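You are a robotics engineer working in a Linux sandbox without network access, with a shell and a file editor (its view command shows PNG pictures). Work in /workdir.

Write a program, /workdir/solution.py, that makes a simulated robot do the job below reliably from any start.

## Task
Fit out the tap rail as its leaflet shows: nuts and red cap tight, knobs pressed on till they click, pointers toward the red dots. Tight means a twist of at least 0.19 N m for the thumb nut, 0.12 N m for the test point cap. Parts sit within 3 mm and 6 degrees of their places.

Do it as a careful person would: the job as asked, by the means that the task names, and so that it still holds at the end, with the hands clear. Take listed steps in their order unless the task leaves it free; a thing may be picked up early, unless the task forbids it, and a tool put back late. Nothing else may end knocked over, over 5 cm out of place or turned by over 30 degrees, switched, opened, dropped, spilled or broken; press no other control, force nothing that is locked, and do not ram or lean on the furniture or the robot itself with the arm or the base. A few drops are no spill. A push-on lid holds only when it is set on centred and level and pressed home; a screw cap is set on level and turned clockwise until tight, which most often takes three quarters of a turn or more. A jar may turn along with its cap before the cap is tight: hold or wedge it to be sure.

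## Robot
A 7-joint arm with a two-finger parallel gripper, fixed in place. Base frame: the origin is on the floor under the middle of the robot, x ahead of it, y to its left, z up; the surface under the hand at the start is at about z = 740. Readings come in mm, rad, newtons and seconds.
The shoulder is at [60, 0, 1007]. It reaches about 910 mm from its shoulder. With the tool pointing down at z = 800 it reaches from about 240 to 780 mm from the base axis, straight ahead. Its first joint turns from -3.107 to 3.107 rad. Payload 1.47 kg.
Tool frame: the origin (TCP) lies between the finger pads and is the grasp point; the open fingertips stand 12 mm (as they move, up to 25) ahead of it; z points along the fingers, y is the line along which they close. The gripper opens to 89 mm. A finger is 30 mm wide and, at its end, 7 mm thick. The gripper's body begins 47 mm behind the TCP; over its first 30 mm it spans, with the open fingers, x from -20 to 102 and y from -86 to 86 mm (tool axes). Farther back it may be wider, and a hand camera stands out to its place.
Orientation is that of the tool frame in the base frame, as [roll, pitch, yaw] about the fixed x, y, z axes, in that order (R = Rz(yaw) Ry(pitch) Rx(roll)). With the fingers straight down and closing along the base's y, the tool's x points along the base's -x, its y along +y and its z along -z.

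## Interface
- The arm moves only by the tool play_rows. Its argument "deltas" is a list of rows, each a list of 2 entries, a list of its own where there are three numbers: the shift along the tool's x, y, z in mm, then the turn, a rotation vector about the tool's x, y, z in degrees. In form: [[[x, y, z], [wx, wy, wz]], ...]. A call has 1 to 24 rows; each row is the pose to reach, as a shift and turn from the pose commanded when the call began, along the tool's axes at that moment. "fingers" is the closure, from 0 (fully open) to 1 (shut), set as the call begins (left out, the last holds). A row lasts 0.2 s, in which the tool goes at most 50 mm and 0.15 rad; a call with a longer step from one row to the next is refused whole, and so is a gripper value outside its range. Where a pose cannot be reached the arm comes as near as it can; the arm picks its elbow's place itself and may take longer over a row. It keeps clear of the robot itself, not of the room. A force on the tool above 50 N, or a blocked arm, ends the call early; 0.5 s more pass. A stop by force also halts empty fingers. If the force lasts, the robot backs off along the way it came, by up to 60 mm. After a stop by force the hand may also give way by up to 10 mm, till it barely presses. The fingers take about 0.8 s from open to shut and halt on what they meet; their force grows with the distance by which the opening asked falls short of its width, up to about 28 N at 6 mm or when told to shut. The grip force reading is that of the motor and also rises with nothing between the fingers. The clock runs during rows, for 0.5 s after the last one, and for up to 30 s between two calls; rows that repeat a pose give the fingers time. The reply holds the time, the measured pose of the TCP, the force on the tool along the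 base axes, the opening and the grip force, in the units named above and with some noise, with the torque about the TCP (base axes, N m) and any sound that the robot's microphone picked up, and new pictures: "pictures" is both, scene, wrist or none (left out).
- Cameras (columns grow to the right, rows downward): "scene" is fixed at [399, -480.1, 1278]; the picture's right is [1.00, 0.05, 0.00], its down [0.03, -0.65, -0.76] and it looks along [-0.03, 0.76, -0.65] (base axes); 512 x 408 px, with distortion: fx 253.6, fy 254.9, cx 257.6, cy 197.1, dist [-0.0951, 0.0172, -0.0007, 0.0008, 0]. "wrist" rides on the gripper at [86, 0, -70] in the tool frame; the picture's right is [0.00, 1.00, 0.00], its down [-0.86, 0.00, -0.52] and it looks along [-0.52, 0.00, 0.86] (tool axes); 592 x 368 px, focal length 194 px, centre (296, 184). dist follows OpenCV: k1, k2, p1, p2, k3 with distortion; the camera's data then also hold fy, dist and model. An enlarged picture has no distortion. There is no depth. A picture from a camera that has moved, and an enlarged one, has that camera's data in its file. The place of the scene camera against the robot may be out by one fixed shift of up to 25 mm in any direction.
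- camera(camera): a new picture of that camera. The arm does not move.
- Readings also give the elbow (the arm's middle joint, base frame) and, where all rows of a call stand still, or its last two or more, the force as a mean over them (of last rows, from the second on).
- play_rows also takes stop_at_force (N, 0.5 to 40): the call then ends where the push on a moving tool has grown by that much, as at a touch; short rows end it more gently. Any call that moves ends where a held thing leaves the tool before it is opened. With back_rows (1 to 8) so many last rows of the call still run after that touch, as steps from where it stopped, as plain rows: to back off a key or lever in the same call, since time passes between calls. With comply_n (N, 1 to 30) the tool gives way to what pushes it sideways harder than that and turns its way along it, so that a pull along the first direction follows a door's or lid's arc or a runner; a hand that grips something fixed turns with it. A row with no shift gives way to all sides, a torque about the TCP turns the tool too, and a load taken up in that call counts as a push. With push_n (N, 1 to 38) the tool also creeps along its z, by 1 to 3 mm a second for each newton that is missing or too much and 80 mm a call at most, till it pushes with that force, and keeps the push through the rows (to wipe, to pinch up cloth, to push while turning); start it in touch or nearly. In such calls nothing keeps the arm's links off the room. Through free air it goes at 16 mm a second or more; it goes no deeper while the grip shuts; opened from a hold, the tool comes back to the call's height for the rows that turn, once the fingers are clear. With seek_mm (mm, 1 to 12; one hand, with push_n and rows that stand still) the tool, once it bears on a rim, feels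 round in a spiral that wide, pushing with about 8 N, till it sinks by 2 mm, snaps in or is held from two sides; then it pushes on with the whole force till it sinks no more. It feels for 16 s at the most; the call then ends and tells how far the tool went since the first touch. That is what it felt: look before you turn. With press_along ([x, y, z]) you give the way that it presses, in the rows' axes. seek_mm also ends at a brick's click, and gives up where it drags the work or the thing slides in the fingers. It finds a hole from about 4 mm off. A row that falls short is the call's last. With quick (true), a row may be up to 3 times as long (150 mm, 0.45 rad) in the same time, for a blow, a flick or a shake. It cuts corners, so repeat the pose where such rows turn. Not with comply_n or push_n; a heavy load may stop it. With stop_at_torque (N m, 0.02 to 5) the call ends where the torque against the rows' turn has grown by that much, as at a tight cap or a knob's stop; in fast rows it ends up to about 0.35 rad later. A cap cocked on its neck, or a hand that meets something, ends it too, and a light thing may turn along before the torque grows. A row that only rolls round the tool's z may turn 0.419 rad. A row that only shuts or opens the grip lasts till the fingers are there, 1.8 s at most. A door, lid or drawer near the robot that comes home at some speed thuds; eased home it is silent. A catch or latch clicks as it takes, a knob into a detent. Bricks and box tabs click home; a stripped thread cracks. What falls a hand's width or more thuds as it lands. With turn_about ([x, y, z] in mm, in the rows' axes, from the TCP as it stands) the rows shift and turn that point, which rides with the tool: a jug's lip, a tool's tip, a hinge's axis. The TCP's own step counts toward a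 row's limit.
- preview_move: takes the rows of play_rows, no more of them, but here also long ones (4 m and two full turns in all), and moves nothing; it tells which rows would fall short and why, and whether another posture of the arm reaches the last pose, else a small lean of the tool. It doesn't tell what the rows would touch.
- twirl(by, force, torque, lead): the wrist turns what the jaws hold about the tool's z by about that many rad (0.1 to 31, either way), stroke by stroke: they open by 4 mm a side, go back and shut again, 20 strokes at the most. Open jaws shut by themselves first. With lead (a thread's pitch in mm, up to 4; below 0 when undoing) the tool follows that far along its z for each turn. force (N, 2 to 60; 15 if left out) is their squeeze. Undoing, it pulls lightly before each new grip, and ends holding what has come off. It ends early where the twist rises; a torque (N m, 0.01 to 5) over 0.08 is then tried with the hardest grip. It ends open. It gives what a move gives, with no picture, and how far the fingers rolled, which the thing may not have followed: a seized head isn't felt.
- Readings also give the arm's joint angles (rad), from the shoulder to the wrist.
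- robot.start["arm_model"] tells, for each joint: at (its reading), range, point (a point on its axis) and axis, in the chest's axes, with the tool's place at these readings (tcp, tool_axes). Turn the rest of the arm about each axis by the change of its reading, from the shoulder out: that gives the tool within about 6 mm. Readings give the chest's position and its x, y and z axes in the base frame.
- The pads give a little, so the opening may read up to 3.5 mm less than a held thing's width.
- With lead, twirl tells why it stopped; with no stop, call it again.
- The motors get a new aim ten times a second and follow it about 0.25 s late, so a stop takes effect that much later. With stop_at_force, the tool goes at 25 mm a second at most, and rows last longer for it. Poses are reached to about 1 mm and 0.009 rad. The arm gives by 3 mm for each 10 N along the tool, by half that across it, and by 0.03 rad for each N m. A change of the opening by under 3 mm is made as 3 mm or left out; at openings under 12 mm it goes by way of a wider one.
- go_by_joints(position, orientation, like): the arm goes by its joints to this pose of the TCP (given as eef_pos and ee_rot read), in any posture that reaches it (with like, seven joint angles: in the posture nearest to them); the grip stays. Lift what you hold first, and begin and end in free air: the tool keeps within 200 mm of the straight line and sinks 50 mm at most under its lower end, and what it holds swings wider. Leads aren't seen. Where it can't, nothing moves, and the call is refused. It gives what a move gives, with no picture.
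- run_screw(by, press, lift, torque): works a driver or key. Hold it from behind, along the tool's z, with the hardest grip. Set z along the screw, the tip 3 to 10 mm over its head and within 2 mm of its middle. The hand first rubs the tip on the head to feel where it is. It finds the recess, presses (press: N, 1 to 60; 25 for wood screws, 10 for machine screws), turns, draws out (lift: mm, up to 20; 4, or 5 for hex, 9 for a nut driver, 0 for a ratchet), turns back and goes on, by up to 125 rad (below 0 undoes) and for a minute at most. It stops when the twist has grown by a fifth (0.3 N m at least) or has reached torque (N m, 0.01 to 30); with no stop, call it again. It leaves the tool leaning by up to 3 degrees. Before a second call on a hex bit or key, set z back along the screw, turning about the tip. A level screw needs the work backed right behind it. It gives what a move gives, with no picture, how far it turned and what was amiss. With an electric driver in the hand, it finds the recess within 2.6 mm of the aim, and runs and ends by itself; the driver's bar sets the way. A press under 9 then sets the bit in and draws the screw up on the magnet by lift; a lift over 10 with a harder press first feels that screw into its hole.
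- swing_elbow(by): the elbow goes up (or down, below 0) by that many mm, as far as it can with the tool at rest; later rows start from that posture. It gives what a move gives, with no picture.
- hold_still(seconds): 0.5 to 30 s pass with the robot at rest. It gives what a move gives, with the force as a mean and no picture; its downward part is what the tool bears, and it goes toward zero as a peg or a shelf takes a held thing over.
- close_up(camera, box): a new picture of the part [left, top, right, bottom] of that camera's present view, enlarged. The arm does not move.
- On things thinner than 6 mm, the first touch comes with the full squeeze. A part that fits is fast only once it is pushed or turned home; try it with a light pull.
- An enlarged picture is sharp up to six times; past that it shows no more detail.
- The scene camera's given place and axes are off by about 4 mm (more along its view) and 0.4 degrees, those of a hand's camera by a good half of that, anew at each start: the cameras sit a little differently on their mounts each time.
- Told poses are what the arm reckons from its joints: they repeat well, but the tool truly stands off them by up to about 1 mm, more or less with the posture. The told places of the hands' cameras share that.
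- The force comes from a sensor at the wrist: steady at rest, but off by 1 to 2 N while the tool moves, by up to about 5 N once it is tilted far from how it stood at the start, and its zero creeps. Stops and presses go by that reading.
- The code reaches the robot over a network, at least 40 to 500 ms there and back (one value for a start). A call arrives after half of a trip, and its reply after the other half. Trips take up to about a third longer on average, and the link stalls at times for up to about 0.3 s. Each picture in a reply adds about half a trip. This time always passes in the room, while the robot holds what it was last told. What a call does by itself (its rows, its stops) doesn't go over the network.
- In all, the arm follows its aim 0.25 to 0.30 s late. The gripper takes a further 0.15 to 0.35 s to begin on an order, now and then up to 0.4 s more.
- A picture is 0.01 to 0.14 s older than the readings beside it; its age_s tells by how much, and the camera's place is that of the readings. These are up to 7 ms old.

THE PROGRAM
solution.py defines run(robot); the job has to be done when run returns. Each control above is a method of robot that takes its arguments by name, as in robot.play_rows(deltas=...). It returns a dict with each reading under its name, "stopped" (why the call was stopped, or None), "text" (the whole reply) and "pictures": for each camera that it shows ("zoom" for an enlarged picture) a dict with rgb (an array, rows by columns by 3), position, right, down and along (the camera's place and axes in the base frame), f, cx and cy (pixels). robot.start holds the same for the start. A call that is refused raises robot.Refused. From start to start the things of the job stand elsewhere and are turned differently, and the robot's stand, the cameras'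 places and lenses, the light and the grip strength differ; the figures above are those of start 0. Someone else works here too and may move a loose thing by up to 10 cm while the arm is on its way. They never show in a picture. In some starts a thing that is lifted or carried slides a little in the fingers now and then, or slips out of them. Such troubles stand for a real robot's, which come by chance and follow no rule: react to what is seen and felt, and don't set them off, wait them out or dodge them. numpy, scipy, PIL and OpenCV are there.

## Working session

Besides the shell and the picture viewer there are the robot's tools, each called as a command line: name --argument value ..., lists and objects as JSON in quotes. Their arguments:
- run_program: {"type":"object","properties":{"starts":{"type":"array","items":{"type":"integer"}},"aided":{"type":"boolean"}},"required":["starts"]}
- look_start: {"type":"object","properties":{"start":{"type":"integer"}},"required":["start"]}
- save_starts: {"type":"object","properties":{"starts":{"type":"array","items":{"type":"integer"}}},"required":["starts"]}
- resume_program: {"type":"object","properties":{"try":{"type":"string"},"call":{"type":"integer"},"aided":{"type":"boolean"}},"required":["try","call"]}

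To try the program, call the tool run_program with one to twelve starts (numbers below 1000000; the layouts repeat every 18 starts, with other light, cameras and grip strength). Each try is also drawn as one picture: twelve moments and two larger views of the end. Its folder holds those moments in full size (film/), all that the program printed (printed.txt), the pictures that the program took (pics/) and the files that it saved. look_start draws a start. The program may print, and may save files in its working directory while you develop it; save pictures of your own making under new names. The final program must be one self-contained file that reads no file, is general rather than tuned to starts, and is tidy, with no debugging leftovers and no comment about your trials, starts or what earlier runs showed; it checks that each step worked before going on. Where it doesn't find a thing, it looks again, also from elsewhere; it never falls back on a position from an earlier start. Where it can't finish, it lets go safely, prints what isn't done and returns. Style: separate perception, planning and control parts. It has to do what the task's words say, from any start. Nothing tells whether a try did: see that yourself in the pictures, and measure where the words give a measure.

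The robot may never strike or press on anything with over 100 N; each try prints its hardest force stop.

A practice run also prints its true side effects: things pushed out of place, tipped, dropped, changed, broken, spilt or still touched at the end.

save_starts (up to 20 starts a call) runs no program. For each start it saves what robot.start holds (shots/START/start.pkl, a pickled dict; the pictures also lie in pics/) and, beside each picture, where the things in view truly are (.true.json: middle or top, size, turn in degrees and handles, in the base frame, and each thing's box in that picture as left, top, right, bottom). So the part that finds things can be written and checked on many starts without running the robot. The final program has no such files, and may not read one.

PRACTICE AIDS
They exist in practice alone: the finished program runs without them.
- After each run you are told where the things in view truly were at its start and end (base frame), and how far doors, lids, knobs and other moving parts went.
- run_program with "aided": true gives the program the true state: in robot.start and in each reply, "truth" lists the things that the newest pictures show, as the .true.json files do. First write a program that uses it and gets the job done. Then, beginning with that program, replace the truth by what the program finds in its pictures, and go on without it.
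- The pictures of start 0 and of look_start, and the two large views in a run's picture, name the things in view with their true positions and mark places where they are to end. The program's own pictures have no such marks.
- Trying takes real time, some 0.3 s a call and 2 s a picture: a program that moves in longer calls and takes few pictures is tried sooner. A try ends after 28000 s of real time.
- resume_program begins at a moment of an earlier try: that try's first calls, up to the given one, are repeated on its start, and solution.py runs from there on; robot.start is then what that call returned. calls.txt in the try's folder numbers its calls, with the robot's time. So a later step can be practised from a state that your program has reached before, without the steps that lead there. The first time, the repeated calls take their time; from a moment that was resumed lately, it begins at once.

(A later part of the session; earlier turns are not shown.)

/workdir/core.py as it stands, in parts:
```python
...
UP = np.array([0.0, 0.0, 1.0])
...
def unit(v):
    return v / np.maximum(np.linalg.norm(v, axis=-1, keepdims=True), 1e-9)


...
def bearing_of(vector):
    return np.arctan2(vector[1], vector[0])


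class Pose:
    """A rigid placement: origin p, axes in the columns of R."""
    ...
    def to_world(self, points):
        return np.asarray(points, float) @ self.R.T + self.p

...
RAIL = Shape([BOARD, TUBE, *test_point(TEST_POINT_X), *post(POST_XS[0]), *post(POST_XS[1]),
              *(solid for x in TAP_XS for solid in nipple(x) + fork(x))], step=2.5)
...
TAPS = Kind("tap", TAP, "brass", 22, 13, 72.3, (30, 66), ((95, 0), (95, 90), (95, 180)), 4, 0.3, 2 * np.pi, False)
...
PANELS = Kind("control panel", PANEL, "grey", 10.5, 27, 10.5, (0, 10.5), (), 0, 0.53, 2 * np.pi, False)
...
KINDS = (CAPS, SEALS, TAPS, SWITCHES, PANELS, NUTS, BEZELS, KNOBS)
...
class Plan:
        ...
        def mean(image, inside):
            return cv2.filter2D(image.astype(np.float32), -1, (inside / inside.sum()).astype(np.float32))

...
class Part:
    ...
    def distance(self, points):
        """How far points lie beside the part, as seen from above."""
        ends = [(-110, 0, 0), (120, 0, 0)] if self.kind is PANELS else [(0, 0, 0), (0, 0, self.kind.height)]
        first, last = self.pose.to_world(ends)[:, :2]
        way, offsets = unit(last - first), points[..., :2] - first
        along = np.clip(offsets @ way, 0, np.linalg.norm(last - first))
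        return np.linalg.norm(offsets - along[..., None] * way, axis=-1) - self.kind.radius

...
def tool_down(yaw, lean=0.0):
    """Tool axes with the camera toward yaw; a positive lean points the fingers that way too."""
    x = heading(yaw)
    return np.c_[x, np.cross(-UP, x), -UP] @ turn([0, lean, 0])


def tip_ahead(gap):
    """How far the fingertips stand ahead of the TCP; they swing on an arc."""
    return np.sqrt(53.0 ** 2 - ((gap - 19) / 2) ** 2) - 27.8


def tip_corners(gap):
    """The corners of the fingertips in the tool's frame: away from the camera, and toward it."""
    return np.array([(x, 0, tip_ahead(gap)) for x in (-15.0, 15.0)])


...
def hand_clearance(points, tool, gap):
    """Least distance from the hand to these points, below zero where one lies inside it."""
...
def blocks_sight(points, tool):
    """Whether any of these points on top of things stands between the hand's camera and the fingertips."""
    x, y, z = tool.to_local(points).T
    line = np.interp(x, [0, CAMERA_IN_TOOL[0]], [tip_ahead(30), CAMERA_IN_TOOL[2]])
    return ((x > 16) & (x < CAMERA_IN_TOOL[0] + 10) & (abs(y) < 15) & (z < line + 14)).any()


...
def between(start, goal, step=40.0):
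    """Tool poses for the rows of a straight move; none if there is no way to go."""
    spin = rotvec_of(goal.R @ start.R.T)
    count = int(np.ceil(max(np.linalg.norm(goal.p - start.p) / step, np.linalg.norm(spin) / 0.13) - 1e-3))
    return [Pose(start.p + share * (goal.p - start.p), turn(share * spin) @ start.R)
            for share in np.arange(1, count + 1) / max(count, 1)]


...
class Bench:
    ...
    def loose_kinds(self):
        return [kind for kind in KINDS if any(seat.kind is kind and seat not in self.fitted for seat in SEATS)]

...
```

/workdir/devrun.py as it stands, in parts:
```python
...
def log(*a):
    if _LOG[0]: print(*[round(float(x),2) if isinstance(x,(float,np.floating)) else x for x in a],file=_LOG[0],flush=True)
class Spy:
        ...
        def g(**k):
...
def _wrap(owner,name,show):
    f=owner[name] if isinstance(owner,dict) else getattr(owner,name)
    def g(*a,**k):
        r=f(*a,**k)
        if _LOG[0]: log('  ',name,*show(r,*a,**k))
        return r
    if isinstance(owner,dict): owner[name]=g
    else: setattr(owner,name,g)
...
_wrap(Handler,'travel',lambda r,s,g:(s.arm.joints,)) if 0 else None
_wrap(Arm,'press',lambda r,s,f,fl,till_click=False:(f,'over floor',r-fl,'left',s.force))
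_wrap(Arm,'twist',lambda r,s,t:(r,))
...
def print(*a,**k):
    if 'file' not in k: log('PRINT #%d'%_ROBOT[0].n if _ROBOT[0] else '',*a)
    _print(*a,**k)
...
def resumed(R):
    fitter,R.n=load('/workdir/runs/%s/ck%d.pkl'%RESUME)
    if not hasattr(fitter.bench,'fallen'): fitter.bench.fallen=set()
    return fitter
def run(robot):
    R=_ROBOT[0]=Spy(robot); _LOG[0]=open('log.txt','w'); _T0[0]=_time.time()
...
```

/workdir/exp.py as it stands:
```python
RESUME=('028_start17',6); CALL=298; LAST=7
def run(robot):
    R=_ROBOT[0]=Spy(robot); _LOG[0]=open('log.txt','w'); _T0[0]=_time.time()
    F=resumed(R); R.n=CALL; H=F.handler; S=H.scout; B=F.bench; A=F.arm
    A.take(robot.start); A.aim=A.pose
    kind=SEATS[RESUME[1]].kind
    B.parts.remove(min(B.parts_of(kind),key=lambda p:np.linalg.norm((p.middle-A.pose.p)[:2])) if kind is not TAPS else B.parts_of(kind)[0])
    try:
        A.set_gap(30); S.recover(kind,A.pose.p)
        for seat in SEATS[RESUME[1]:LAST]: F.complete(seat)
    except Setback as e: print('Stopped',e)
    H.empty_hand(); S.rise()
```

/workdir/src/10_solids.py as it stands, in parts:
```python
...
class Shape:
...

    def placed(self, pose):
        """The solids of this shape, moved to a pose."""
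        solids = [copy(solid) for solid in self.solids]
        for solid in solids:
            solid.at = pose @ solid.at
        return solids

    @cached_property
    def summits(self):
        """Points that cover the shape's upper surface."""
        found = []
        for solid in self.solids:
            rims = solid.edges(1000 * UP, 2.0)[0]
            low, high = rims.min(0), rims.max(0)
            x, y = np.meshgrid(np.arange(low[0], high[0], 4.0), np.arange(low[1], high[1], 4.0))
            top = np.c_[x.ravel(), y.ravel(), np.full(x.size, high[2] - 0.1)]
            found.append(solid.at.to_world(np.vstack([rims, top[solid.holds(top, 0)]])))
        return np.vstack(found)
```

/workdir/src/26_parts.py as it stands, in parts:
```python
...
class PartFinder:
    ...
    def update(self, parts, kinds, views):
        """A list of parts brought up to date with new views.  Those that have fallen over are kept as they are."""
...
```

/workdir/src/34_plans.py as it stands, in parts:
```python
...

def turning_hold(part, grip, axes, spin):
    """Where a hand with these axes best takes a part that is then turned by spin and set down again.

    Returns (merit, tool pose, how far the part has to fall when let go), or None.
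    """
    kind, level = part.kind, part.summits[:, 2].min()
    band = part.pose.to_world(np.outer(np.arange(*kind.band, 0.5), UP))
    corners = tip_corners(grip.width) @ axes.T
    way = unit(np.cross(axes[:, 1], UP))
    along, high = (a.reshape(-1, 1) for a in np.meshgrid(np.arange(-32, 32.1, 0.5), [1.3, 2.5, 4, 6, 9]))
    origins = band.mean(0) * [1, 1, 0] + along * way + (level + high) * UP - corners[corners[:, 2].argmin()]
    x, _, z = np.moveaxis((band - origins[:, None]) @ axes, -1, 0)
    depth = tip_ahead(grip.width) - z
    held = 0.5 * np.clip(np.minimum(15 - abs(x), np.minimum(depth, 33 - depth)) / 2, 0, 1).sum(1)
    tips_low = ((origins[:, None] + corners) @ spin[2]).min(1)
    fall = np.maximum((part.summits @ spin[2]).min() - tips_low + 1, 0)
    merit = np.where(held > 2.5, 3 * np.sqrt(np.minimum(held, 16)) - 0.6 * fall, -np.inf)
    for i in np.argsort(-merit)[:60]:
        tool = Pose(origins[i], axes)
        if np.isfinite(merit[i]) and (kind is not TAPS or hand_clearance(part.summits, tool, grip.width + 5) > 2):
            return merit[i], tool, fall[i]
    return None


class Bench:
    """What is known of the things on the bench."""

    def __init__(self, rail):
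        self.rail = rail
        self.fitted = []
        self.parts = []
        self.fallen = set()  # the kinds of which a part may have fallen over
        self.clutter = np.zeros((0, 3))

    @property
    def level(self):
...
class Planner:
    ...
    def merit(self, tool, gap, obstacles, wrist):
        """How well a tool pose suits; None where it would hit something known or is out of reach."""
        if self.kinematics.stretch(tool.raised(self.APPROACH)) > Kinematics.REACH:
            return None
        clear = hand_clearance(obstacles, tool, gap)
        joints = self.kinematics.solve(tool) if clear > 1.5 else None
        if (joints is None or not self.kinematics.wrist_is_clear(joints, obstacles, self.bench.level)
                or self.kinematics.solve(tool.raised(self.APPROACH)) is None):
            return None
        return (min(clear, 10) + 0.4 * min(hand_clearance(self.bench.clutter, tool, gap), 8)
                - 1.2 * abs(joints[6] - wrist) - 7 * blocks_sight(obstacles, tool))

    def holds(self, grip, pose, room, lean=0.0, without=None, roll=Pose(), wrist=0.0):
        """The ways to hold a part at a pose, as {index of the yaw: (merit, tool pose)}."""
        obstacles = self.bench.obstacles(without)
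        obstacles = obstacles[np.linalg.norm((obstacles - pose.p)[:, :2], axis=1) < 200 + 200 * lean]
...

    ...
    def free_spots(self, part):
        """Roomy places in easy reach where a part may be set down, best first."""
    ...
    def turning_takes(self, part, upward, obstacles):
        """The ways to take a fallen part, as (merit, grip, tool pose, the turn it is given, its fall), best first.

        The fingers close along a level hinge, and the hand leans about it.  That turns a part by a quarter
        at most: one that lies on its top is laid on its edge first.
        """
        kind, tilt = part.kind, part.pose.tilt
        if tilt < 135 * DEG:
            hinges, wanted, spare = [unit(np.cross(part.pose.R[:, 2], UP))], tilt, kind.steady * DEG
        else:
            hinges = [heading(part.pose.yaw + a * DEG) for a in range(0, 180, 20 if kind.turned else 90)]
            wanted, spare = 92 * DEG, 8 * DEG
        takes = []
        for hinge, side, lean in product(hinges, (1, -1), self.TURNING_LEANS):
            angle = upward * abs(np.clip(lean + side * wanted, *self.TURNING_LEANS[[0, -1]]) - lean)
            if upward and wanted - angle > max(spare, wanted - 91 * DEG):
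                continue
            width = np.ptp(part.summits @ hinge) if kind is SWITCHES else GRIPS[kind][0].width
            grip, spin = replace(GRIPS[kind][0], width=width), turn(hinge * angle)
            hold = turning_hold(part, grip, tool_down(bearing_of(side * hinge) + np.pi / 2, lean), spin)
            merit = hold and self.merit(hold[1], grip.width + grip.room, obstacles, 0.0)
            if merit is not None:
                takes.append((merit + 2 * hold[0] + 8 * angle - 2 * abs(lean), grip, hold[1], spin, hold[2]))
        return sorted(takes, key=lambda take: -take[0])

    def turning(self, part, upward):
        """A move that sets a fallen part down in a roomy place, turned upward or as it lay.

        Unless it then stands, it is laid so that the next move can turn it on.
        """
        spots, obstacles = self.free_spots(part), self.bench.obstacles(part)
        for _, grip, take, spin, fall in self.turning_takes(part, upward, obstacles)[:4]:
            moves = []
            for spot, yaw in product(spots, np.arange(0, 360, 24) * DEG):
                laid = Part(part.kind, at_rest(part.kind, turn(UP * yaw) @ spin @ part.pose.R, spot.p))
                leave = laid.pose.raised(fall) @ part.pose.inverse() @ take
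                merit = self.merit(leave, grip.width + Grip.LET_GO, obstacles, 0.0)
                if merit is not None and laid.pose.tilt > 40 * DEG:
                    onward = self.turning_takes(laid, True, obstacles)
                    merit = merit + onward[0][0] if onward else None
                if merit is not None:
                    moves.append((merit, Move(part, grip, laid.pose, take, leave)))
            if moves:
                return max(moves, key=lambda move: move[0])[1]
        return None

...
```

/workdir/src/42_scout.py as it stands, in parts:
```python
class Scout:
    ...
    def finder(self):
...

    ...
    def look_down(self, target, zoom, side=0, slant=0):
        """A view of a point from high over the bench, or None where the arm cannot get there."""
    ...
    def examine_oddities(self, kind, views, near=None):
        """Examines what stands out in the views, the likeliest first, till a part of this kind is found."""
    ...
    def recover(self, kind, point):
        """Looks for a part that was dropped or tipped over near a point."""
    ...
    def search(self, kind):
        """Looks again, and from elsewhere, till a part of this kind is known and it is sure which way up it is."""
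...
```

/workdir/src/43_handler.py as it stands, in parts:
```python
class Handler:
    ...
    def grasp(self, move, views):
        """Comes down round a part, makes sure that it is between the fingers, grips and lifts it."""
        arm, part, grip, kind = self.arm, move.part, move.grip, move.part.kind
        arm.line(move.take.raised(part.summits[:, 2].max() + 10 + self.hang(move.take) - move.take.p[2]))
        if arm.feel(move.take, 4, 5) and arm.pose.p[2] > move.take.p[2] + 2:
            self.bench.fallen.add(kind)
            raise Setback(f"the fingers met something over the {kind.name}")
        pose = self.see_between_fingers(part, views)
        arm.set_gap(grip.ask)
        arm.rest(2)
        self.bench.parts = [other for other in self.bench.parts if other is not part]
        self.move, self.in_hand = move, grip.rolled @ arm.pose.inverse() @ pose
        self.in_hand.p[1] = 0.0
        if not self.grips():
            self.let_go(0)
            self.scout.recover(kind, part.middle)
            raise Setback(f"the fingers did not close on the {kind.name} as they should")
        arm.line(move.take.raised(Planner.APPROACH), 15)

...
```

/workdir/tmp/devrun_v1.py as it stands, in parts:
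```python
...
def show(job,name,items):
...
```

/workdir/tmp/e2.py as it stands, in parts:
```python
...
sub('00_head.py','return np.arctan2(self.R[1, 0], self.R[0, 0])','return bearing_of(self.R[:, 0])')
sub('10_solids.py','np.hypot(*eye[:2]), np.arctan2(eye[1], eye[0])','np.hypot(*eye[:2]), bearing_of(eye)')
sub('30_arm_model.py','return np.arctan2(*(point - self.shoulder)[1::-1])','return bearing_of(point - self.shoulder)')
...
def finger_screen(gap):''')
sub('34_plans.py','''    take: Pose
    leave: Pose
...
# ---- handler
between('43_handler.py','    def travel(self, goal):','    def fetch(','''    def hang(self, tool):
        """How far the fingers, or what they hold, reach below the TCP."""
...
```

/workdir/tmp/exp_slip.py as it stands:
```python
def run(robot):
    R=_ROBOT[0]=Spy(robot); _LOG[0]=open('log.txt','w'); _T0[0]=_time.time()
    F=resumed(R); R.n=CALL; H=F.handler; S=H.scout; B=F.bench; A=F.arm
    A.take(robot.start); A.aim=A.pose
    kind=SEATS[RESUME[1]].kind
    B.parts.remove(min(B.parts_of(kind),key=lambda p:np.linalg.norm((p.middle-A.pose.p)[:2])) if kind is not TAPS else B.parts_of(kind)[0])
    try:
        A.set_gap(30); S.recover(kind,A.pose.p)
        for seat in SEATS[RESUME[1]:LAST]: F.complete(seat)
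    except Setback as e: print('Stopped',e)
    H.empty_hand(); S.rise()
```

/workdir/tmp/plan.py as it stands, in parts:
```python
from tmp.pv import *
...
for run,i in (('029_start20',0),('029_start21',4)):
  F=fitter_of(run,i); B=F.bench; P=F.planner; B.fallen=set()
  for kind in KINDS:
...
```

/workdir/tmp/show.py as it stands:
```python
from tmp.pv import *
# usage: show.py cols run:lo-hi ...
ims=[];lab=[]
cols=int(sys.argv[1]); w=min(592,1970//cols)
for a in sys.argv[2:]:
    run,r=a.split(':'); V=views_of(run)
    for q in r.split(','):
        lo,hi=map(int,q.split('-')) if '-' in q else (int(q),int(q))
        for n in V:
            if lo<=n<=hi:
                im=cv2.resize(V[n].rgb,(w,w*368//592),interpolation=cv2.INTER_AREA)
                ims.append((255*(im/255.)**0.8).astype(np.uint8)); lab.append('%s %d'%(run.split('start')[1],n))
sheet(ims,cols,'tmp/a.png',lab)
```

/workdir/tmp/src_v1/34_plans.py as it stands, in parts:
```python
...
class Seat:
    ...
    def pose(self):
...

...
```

```bash
cd /workdir && cut -c1-250 runs/034_start17/log.txt | head -60; ./py tmp/show.py 4 034_start17:0-345
```

```text
   examine #315 tap [568.14 266.88] -> 0.47 [567.7  273.71 755.11] axis [-0.06  1.    0.06]
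SEAT 6 tap at x = 70 on the rail call 315 t 525.1 real 47 j [ 0.72  0.53  0.04  1.24 -0.3   1.51 -1.12]
   next_move thumb nut RELOCATE to [503.35 310.06 741.3 ] tilt 0 -> 0 grip 26+14 lean 0 -> 0 clear 11.83 60.0
   look_at thumb nut [556.58 318.95] -> 0.67 [-1.14  0.61 -0.41] 0.0
PRINT #321 tap at x = 70 on the rail: the fingers met something over the thumb nut
   next_move thumb nut RELOCATE to [503.35 310.06 741.3 ] tilt 0 -> 0 grip 26+14 lean 0 -> 0 clear 11.63 60.0
   look_at thumb nut [555.44 319.56] -> 0.65 [-0.14  0.44 -0.55] -0.0
PRINT #327 tap at x = 70 on the rail: the fingers met something over the thumb nut
   next_move thumb nut RELOCATE to [503.35 310.06 741.3 ] tilt 0 -> 0 grip 26+14 lean 0 -> 0 clear 9.93 60.0
   look_at thumb nut [555.3 320. ] -> 0.44 [ 4.11 -2.43 -0.13] 0.0
PRINT #333 tap at x = 70 on the rail: the fingers met something over the thumb nut
   next_move thumb nut RELOCATE to [503.35 310.06 741.3 ] tilt 0 -> 0 grip 26+14 lean 0 -> 0 clear 10.38 60.0
   look_at thumb nut [559.41 317.57] -> 0.75 [-7.7   2.69 -0.9 ] -0.0
   next_move thumb nut RELOCATE to [503.35 310.06 741.3 ] tilt 0 -> 0 grip 26+14 lean 0 -> 0 clear 10.96 58.02
   look_at thumb nut [551.71 320.26] -> 0.64 [ 0.26  0.14 -0.19] 0.0
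   grasp gap 25.2 27.5 [ 0.18  0.   30.18] foot z -1.48
   put_down #354
   next_move tap RELOCATE to [473.28 205.08 741.3 ] tilt 87 -> 0 grip 8+18 lean -32 -> 55 clear 22.4 -9.53
   look_at tap [568.98 251.78] -> 0.38 [-3.52  0.96 -0.  ] -4.85
PRINT #360 tap at x = 70 on the rail: the fingers met something over the tap
   next_move tap RELOCATE to [473.28 205.08 741.3 ] tilt 87 -> 0 grip 8+18 lean -32 -> 55 clear 22.01 -12.95
   look_at tap [565.46 252.74] -> 0.44 [-0.3  0.3  0. ] -2.14
PRINT #366 tap at x = 70 on the rail: the fingers met something over the tap
   next_move tap RELOCATE to [473.28 205.08 741.3 ] tilt 87 -> 0 grip 8+18 lean -32 -> 55 clear 20.67 -12.13
   look_at tap [565.16 253.03] -> 0.44 [-0.44 -0.49  0.  ] -1.12
PRINT #372 tap at x = 70 on the rail: the fingers met something over the tap
   next_move tap RELOCATE to [473.28 205.08 741.3 ] tilt 87 -> 0 grip 8+18 lean -32 -> 55 clear 19.85 -11.7
   look_at tap [564.72 252.55] -> 0.45 [-0.38 -0.39  0.  ] -0.98
PRINT #378 tap at x = 70 on the rail: the fingers met something over the tap
   next_move tap RELOCATE to [473.28 205.08 741.3 ] tilt 87 -> 0 grip 8+18 lean -32 -> 55 clear 19.17 -9.71
   look_at tap [564.34 252.15] -> 0.45 [ 0.28 -0.02 -0.  ] -0.37
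PRINT #385 tap at x = 70 on the rail: the fingers met something over the tap
PRINT #385 Stopped the tap at x = 70 on the rail could not be fitted
```

View /workdir/tmp/a.png

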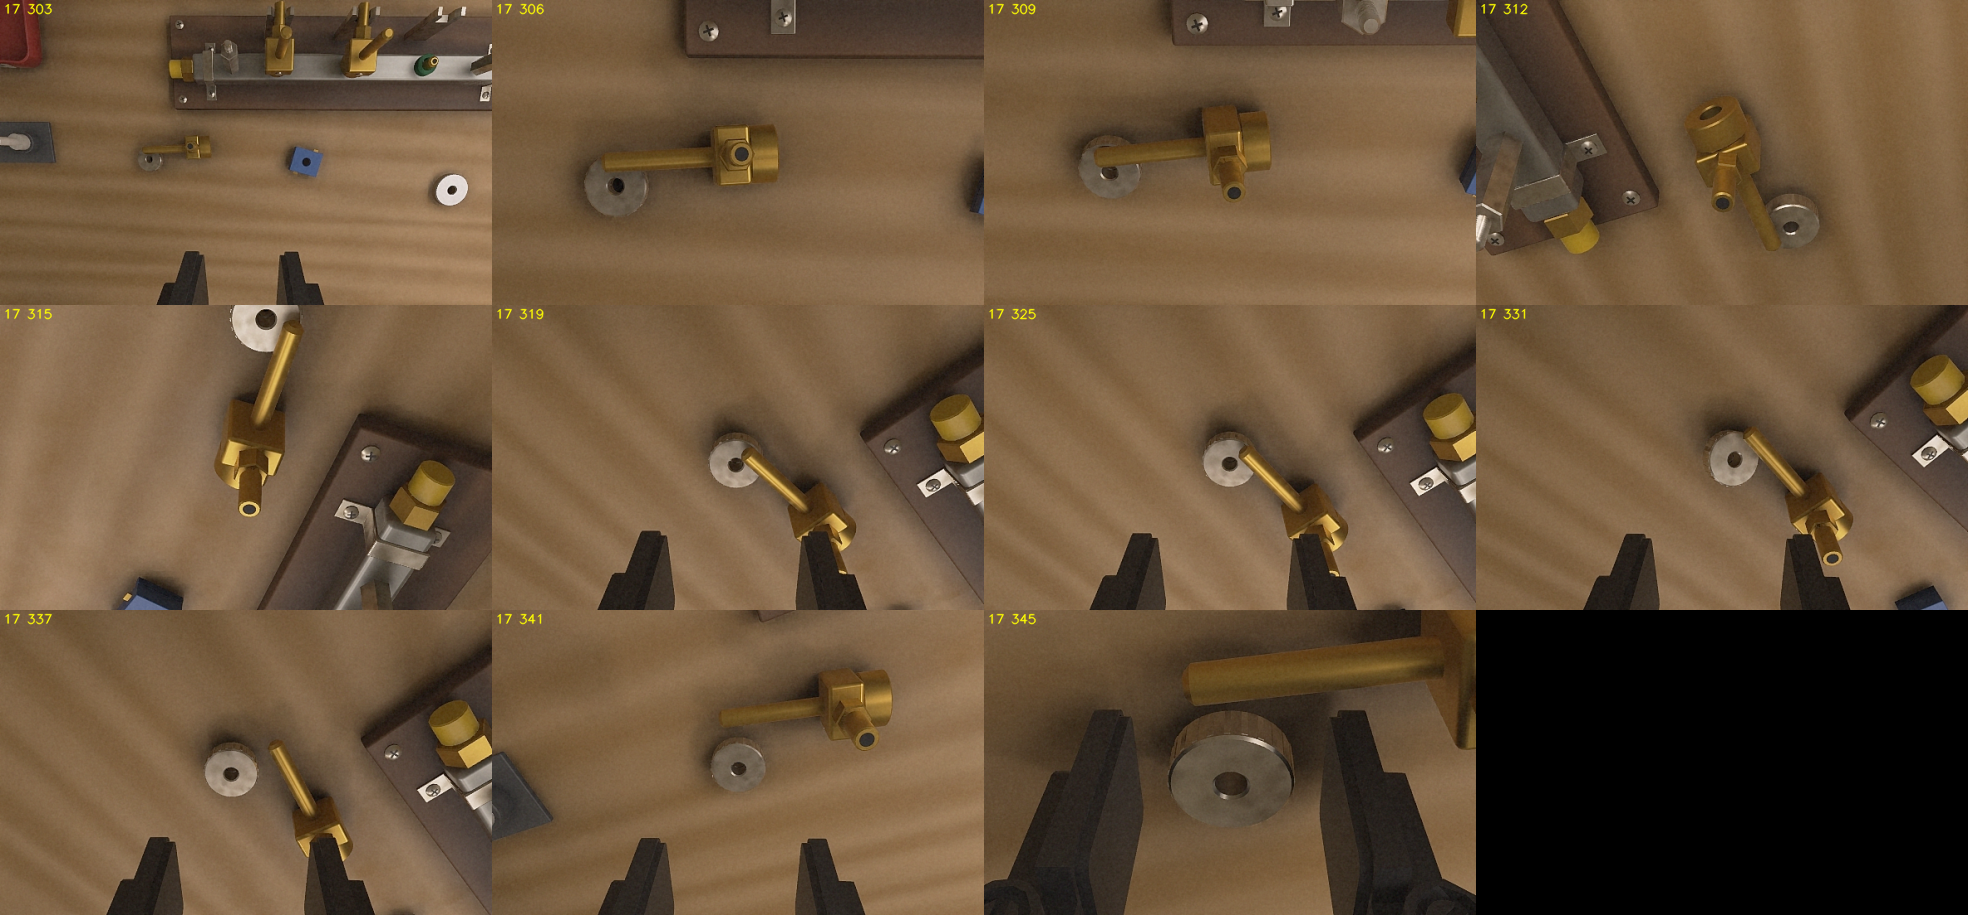

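```bash
cd /workdir && ./py tmp/show.py 3 034_start17:346-372; ./py - <<'E'
import cv2,numpy as np,glob
a=cv2.imread('tmp/a.png'); fs=sorted(glob.glob('runs/034_start17/film/*'))[-4:-1]; print(fs)
b=np.hstack([cv2.resize(cv2.imread(f),(592,444)) for f in fs]); cv2.imwrite('tmp/a.png',np.vstack([a,b]))
E
sed -n 354,366p runs/034_start17/calls.txt
```

```text
['runs/034_start17/film/08_369s.png', 'runs/034_start17/film/09_460s.png', 'runs/034_start17/film/10_559s.png']
354 617.4 s play_rows
355 620.9 s play_rows
356 622.3 s play_rows
357 623.5 s play_rows
358 623.6 s close_up
359 625.3 s play_rows
360 629.3 s play_rows
361 632.0 s play_rows
362 633.8 s play_rows
363 635.1 s play_rows
364 635.2 s close_up
365 636.2 s play_rows
366 640.2 s play_rows
```

View /workdir/tmp/a.png

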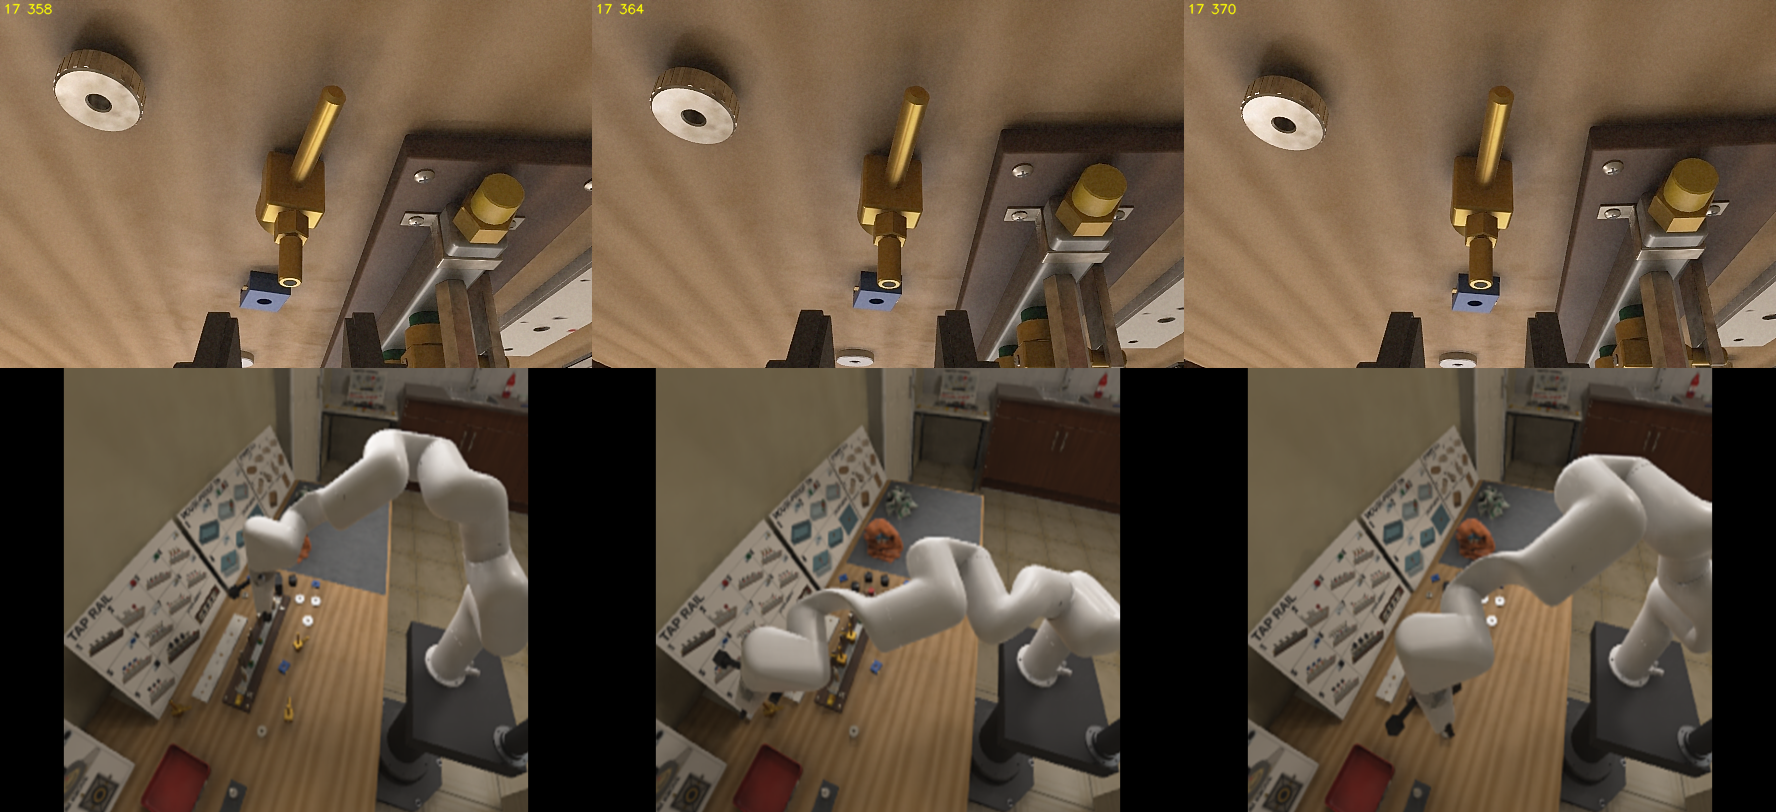

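```bash
cd /workdir && sed -i 's/summits/surface/g' src/*.py tmp/plan.py && ./py - <<'E'
from tmp.ed import *
between('10_solids.py','    @cached_property\n    def surface',None,'''    @cached_property
    def surface(self):
        """Points on the shape's edges, flanks and top faces."""
        found = []
        for solid in self.solids:
            edges = np.unique(np.vstack([solid.edges(eye, 2.0)[0] for eye in 1000 * np.eye(3)]), axis=0)
            low, high = edges.min(0), edges.max(0)
            x, y = np.meshgrid(np.arange(low[0], high[0], 4.0), np.arange(low[1], high[1], 4.0))
            top = np.c_[x.ravel(), y.ravel(), np.full(x.size, high[2] - 0.1)]
            found.append(solid.at.to_world(np.vstack([edges, top[solid.holds(top, 0)]])))
        return np.vstack(found)


''')
between('34_plans.py','def turning_hold(','class Bench:','''def turning_hold(part, grip, axes, spin, level, beside):
    """Where a hand with these axes best takes a part that is then turned by spin and set down again.

    The fingers stay over the level and off the points beside the part.
    Returns (merit, tool pose, how far the part has to fall when let go), or None.
    """
    kind = part.kind
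    band = part.pose.to_world(np.outer(np.arange(*kind.band, 0.5), UP))
    corners = tip_corners(grip.width) @ axes.T
    way = unit(np.cross(axes[:, 1], UP))
    along, high = (a.reshape(-1, 1) for a in np.meshgrid(np.arange(-32, 32.1, 1.0), [1.2, 2.5, 4, 6, 9]))
    origins = band.mean(0) * [1, 1, 0] + along * way + (level + high) * UP - corners[corners[:, 2].argmin()]
    x, _, z = np.moveaxis((band - origins[:, None]) @ axes, -1, 0)
    depth = tip_ahead(grip.width) - z
    held = 0.5 * np.clip(np.minimum(15 - abs(x), np.minimum(depth, 33 - depth)) / 2, 0, 1).sum(1)
    tips_low = ((origins[:, None] + corners) @ spin[2]).min(1)
    fall = np.maximum((part.surface @ spin[2]).min() - tips_low + 1, 0)
    merit = np.where(held > 2.5, 3 * np.sqrt(np.minimum(held, 16)) - 0.6 * fall, -np.inf)
    for i in np.argsort(-merit)[:min(120, np.isfinite(merit).sum())]:
        tool = Pose(origins[i], axes)
        if (hand_clearance(beside, tool, grip.width + grip.room) > 2
                and (kind is not TAPS or hand_clearance(part.surface[::3], tool, grip.width + 5) > 2.5)):
            return merit[i], tool, fall[i]
    return None


''')
sub('34_plans.py','''        self.clutter = np.zeros((0, 3))
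''','''        self.clutter = np.zeros((0, 3))
        self.bumps = []      # tool poses on the way to which the hand met something
''')
sub('34_plans.py','''        return (min(clear, 10) + 0.4''','''        bumps = sum(np.linalg.norm(bump.p - tool.p) < 15 and np.trace(bump.R.T @ tool.R) > 2.8
                    for bump in self.bench.bumps)
        return (min(clear, 10) + 0.4''')
sub('34_plans.py','''- 7 * blocks_sight(obstacles, tool))''','''- 7 * blocks_sight(obstacles, tool) - 15 * bumps)''')
sub('34_plans.py','''        takes = []
        for hinge, side''','''        takes, beside = [], obstacles[part.distance(obstacles) < 30]
        for hinge, side''')
sub('34_plans.py','''            hold = turning_hold(part, grip, tool_down(bearing_of(side * hinge) + np.pi / 2, lean), spin)
''','''            axes = tool_down(bearing_of(side * hinge) + np.pi / 2, lean)
            hold = turning_hold(part, grip, axes, spin, self.bench.level, beside)
''')
sub('34_plans.py','''        spots, obstacles = self.free_spots(part), self.bench.obstacles(part)
        for _, grip, take, spin, fall in self.turning_takes(part, upward, obstacles)[:4]:''','''        spots, known = self.free_spots(part), self.bench.obstacles(part)
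        obstacles = np.vstack([known, self.bench.clutter])
        for _, grip, take, spin, fall in self.turning_takes(part, upward, obstacles if upward else known)[:4]:''')
sub('43_handler.py','''            self.bench.fallen.add(kind)
''','''            self.bench.fallen.add(kind)
            self.bench.bumps.append(move.take)
''')
s=open('devrun.py').read()
s=s.replace("    return fitter\n","    if not hasattr(fitter.bench,'bumps'): fitter.bench.bumps=[]\n    return fitter\n")
s=s.replace("_wrap(Arm,'press'","_wrap(Arm,'feel',lambda r,s,g,*a:('met at',s.pose.p-g.p,s.force,np.array(s.reading['ft_torque']))) if os.environ.get('FEEL','1') else None\n_wrap(Arm,'press'")
s=s.replace("        if _LOG[0]: log('  ',name,*show(r,*a,**k))","        if _LOG[0] and (name!='feel' or r): log('  ',name,*show(r,*a,**k))")
open('devrun.py','w').write(s)
E
./mkexp; sed -i 's/B.fallen=set()/B.fallen=set(); B.bumps=[]/' tmp/plan.py; ./py tmp/plan.py | cut -c1-75; ./py -c "
from tmp.pv import *
print([len(k.shape.surface) for k in KINDS],len(RAIL.surface))"
```

```text
red cap 90 0 0.6s r 570 lean 0 -> 60 tilt after 30 fall 0.0 band x [-9.25  
red cap 180 0 0.9s r 570 lean -32 -> 60 tilt after 88 fall 0.0 band x [-3.7
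seal 90 0 0.4s r 519 lean 0 -> 60 tilt after 30 fall 0.0 band x [-13.25  -6
tap 95 0 1.8s r 582 lean 0 -> 0 tilt after 95 fall 0.0 band x [ 15.68 -20.1
tap 95 90 2.3s r 662 lean 0 -> -0 tilt after 95 fall 0.0 band x [-30.68   5
tap 95 180 0.6s r 368 lean -32 -> 60 tilt after 3 fall 0.0 band x [-11.97  
spark switch 90 0 0.6s r 493 lean -15 -> 60 tilt after 15 fall 0.0 band x [
spark switch 90 90 0.5s r 493 lean -15 -> 60 tilt after 15 fall 0.0 band x 
spark switch 180 0 0.6s r 709 lean -32 -> 60 tilt after 88 fall 0.0 band x 
thumb nut 44 0 0.5s r 439 lean 0 -> 44 tilt after 0 fall 0.0 band x [-12.6 
thumb nut 90 0 0.4s r 501 lean -15 -> 60 tilt after 15 fall 0.0 band x [-12
thumb nut 180 0 0.7s r 501 lean -32 -> 60 tilt after 88 fall 0.0 band x [ 6
bezel 90 0 0.4s r 421 lean 0 -> 60 tilt after 30 fall 0.0 band x [-12.25  -
knob 90 0 0.4s r 493 lean -15 -> 60 tilt after 15 fall 0.0 band x [-12.36  
knob 180 0 0.6s r 647 lean -32 -> 60 tilt after 88 fall 0.0 band x [-4.23  
tap 95 0 0.4s r 713 lean -32 -> 60 tilt after 3 fall 0.0 band x [-11.21  20
tap 95 90 0.5s r 324 lean -32 -> 60 tilt after 3 fall 0.0 band x [-12.33  1
tap 95 180 0.5s r 713 lean -32 -> 60 tilt after 3 fall 0.0 band x [-12.06  
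spark switch 90 0 0.4s r 661 lean -32 -> 58 tilt after 0 fall 0.0 band x [-
spark switch 90 90 0.3s r 574 lean -15 -> 60 tilt after 15 fall 0.0 band x 
spark switch 180 0 0.5s r 661 lean -32 -> 60 tilt after 88 fall 0.0 band x 
thumb nut 44 0 0.4s r 483 lean 0 -> 44 tilt after 0 fall 0.0 band x [-11.6 
thumb nut 90 0 2.1s r 502 lean 0 -> 0 tilt after 90 fall 0.0 band x [-12.75
thumb nut 180 0 2.1s r 483 lean 60 -> -32 tilt after 88 fall 0.0 band x [ -
bezel 90 0 0.4s r 342 lean -15 -> 60 tilt after 15 fall 0.0 band x [-12.67 
knob 90 0 2.8s r 711 lean 15 -> 15 tilt after 90 fall 0.0 band x [  2.81 -1
knob 180 0 7.0s r 711 lean 15 -> 15 tilt after 180 fall 0.0 band x [ -9.37 
[259, 148, 562, 362, 2847, 255, 283, 348] 5862
```

resume_program --try "028_start17" --call 298

```text
start 17: the program ran to its end; ended at 679 s after 78 calls; force stops 0; side effects: none; picture: runs/035_start17/film.png
truly, at the start (base frame, mm): tap seal middle [695.0, 341.0, 744.0], turned 97.0 degrees; gas tap middle [520.0, 67.0, 776.0], turned 142.0 degrees; spark switch middle [553.0, 148.0, 746.0], turned -105.0 degrees; bezel middle [575.0, -95.0, 744.0], turned -6.0 degrees; tap seal middle [573.0, 76.0, 744.0], turned -170.0 degrees; gas tap middle [502.0, 252.0, 776.0], turned -164.0 degrees; spark switch middle [790.0, -125.0, 746.0], turned -138.0 degrees; bezel middle [522.0, -21.0, 744.0], turned 116.0 degrees; tap seal middle [555.0, 274.0, 744.0], turned -28.0 degrees; gas tap middle [789.0, 346.0, 776.0], turned 120.0 degrees; spark switch middle [532.0, -173.0, 746.0], turned -2.0 degrees; bezel middle [515.0, -103.0, 744.0], turned 82.0 degrees; control panel middle [758.0, 171.0, 745.0], turned -91.0 degrees; control knob middle [623.0, -159.0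, 753.0], turned 92.0 degrees; control knob middle [724.0, -97.0, 753.0], turned 70.0 degrees; control knob middle [691.0, -156.0, 753.0], turned -80.0 degrees
truly, at the end (base frame, mm): gas tap middle [657.0, 185.0, 818.0], turned -90.0 degrees; spark switch middle [586.0, 147.0, 746.0], turned -53.0 degrees; bezel middle [575.0, -95.0, 744.0], turned -6.0 degrees; tap seal middle [644.0, 115.0, 778.0], turned -169.0 degrees; gas tap middle [657.0, 115.0, 818.0], turned -90.0 degrees; spark switch middle [790.0, -125.0, 746.0], turned -138.0 degrees; bezel middle [522.0, -21.0, 744.0], turned 116.0 degrees; gas tap middle [657.0, 45.0, 818.0], turned -89.0 degrees; spark switch middle [532.0, -173.0, 746.0], turned -2.0 degrees; bezel middle [515.0, -103.0, 744.0], turned 82.0 degrees; control panel middle [758.0, 171.0, 745.0], turned -91.0 degrees; control knob middle [623.0, -159.0, 753.0], turned 92.0 degrees; control knob middle [724.0, -97.0, 753.0], turned 70.0 degrees; control knob middle [691.0, -156.0, 753.0], turned -80.0 degrees; thumb nut middle [557.0, 319.0, 747.0], turned 8.0 degrees; thumb nut middle [778.0, -45.0, 747.0], turned -179.0 degrees
```

```bash
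cd /workdir && cut -c1-250 runs/035_start17/log.txt | head -60; ./py tmp/show.py 4 035_start17:316-400
```

```text
   examine #315 tap [457.53 149.57] -> 0.59 [464.41 140.6  751.59] axis [ 0.64 -0.77  0.01]
SEAT 6 tap at x = 70 on the rail call 315 t 525.0 real 64 j [ 0.54 -0.06  0.17  2.02 -0.28  1.3  -1.12]
   next_move tap RELOCATE to [443.28 205.1  741.3 ] tilt 90 -> 0 grip 8+18 lean -32 -> 58 clear 26.1 60.0
   look_at tap [450.35 157.52] -> 0.59 [-0.45  0.29  0.  ] 0.36
   grasp gap 8.0 28.0 [-40.39   0.    47.67] foot z 11.24
   feel met at [0.11 0.3  1.36] [0.07 0.28 1.06] [0.06 0.05 0.08]
   examine #350 tap [445.33 204.81] -> 0.63 [443.85 204.4  761.68] axis [-0.  0.  1.]
   put_down #350
   next_move tap direct tilt 0 -> 0 grip 8+18 lean 0 -> 0 clear 60.0 60.0
   look_at tap [443.85 204.4 ] -> 0.67 [0.7  0.42 1.26] -0.1
   grasp gap 8.0 28.5 [-0.51  0.   55.33] foot z -0.82
   sight_held 0.48 [ 0.36 -0.27  0.02] 0.16 | free 0.49 [-0.29 -0.02 -0.02] [-0.66 -1.21 -0.22]
   sight_pin [-0.06 -0.19 -1.02]
   feel met at [0.74 0.18 4.68] [0.26 0.2  1.14] [-0.09  0.03  0.01]
   insert [-0.06  1.01  0.67]
   sight_seated 0.62 [0.05 0.11 0.72] 0.1
```

View /workdir/tmp/a.png

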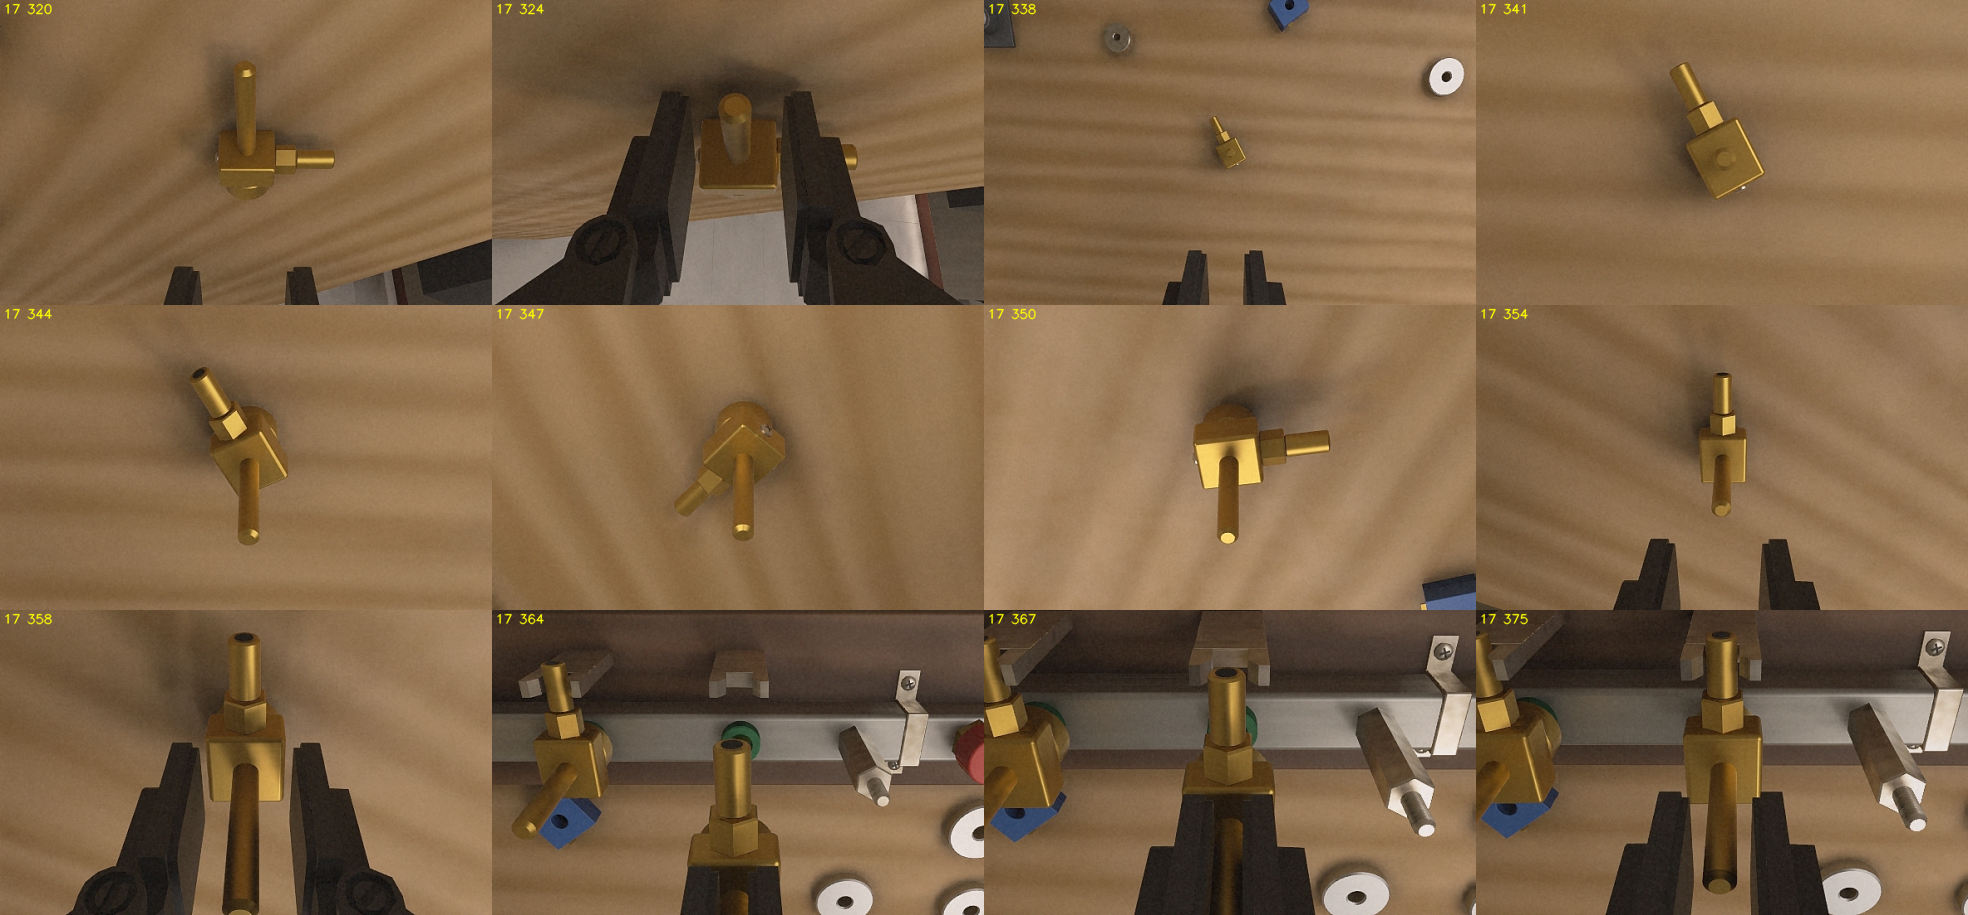

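```bash
cd /workdir && ./py - <<'E'
from tmp.ed import *
between('42_scout.py','    def recover(','    def search(','''    def recover(self, kind, point):
        """Looks for a part that was dropped or tipped over near a point, and for what it has pushed aside."""
        self.bench.fallen.add(kind)
        point = np.r_[point[:2], self.bench.level]
        view = self.look_down(point, 1.8)
        if view is None:
            return
        if kind.rests:
            self.examine_oddities(kind, [view], point)
        kinds = [other for other in self.bench.loose_kinds() if (other is kind) == (other is PANELS)]
        self.bench.parts = self.finder.update(self.bench.parts, kinds, [view])

''')
E
sed -n '/def update/,/return found + tipped/p' src/26_parts.py
```

```text
    def update(self, parts, kinds, views):
        """A list of parts brought up to date with new views.  Those that have fallen over are kept as they are."""
        tipped = [part for part in parts if not part.stands]
        found = [new for new in self.find(kinds, views) if not any(map(new.overlaps, tipped))]
        for part in parts:
            if not part.stands or any(map(part.overlaps, found)):
                continue
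            top = part.pose.p + part.kind.face * UP
            clear = [view for view in views if self.in_sight(top, view, part.kind.radius + 5)]
            if clear:
                part = self.fit(part.kind, clear[:1], part.pose)
            if part.score > 0.8 * part.kind.sure:
                found.append(part)
        return found + tipped
```

```bash
cd /workdir && ./py - <<'E'
from tmp.ed import *
sub('42_scout.py','''        if kind.rests:
            self.examine_oddities(kind, [view], point)
        kinds = [other for other in self.bench.loose_kinds() if (other is kind) == (other is PANELS)]
''','''        kinds = [PANELS]
        if kind is not PANELS:
            self.examine_oddities(kind, [view], point)
            kinds = [other for other in self.bench.loose_kinds() if other not in (kind, PANELS)]
''')
E
(echo "RESUME=('029_start24',11); CALL=438; LAST=19"; cat tmp/exp_slip.py) > exp.py; ./mkexp; grep -A25 "SEAT 10" runs/029_start28/log.txt | cut -c1-220
```

```text
SEAT 10 control panel at x = 0 on the rail call 411 t 729.5 real 814 j [ 0.3   0.35 -0.24  1.93  0.11  0.87  0.01]
   next_move control panel direct grip 0 lean 0 clear 19.21 21.27
   look_at control panel [728.57 181.58] -> 0.82 [ 0.27  0.55 -0.46] -0.02
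   grasp gap 54.0 27.8 [ 4.52  0.   25.6 ] foot z -0.98
   sight_held 0.82 [-0.11 -0.14  0.22] -0.01 | free 0.82 [-0.11 -0.13  0.24] [-0.49  0.07  0.02]
    STOP #428 play_rows stopped in row 4: the held thing left the tool; the commanded pose is now the measured one
PRINT #428 control panel at x = 0 on the rail: stopped in row 4: the held thing left the tool; the commanded pose is now the measured one
    STOP #429 play_rows stopped in row 1: the held thing left the tool; the commanded pose is now the measured one
PRINT #429 control panel at x = 0 on the rail: the arm did not arrive: stopped in row 1: the held thing left the tool; the commanded pose is now the measured one
    STOP #430 play_rows stopped in row 3: the held thing left the tool; the commanded pose is now the measured one
PRINT #430 control panel at x = 0 on the rail: the arm did not arrive: stopped in row 3: the held thing left the tool; the commanded pose is now the measured one
PRINT #430 Stopped: the control panel at x = 0 on the rail could not be fitted.
PRINT #431 Not done: control panel at x = 0 on the rail; thumb nut at x = -112 on the rail; thumb nut at x = 122 on the rail; bezel at x = -70 on the rail; bezel at x = 0 on the rail; bezel at x = 70 on the rail; knob at
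```

resume_program --try "029_start24" --call 438

```text
start 24: the program ran to its end; ended at 1826 s after 454 calls; force stops 0; side effects: none; picture: runs/036_start24/film.png
truly, at the start (base frame, mm): tap seal middle [461.0, 118.0, 744.0], turned -40.0 degrees; gas tap middle [669.0, 201.0, 776.0], turned 100.0 degrees; spark switch middle [731.0, -125.0, 746.0], turned 113.0 degrees; bezel middle [361.0, 108.0, 744.0], turned -119.0 degrees; tap seal middle [750.0, 237.0, 744.0], turned -174.0 degrees; gas tap middle [607.0, 270.0, 776.0], turned -163.0 degrees; spark switch middle [536.0, 22.0, 746.0], turned 10.0 degrees; bezel middle [470.0, 219.0, 744.0], turned 28.0 degrees; tap seal middle [570.0, -62.0, 744.0], turned 6.0 degrees; gas tap middle [590.0, 127.0, 776.0], turned 167.0 degrees; spark switch middle [544.0, -237.0, 746.0], turned 6.0 degrees; bezel middle [422.0, -5.0, 744.0], turned 103.0 degrees; control panel middle [763.0, 55.0, 745.0], turned -88.0 degrees; control knob middle [628.0, -219.0, 753.0], turned 118.0 degrees; control knob middle [792.0, -169.0, 753.0], turned -92.0 degrees; control knob middle [794.0, -263.0, 753.0], turned -127.0 degrees
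truly, at the end (base frame, mm): gas tap middle [657.0, 85.0, 818.0], turned -90.0 degrees; bezel middle [643.0, -55.0, 826.0], turned -138.0 degrees; gas tap middle [657.0, -55.0, 818.0], turned -89.0 degrees; bezel middle [643.0, 15.0, 826.0], turned -2.0 degrees; gas tap middle [658.0, 15.0, 818.0], turned -89.0 degrees; bezel middle [644.0, 85.0, 826.0], turned 153.0 degrees; control panel middle [643.0, 9.0, 816.0], turned -90.0 degrees; control knob middle [643.0, 85.0, 847.0], turned -90.0 degrees; control knob middle [643.0, -55.0, 847.0], turned -89.0 degrees; control knob middle [644.0, 15.0, 847.0], turned -90.0 degrees; thumb nut middle [643.0, 127.0, 829.0], turned -106.0 degrees; thumb nut middle [643.0, -107.0, 829.0], turned 79.0 degrees; test point cap middle [643.0, -163.0, 790.0], turned 173.0 degrees; tap rail leaflet middle [942.0, 60.0, 873.0], turned -90.0 degrees; tin leaflet middle [942.0, -360.0, 873.0], turned -90.0 degrees; orange t-shirt middle [701.0, -456.0, 773.0], its own corners (two of the hem, then the upper outer ends) [[620.0, -463.0, 741.0], [692.0, -451.0, 741.0], [746.0, -557.0, 741.0], [644.0, -381.0, 741.0]], the middle of its top edge [786.0, -479.0, 743.0], 21% lying open
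thumb nut at x = 122 on the rail: the arm did not arrive: stopped in row 5: the held thing left the tool; the commanded pose is now the measured one
```

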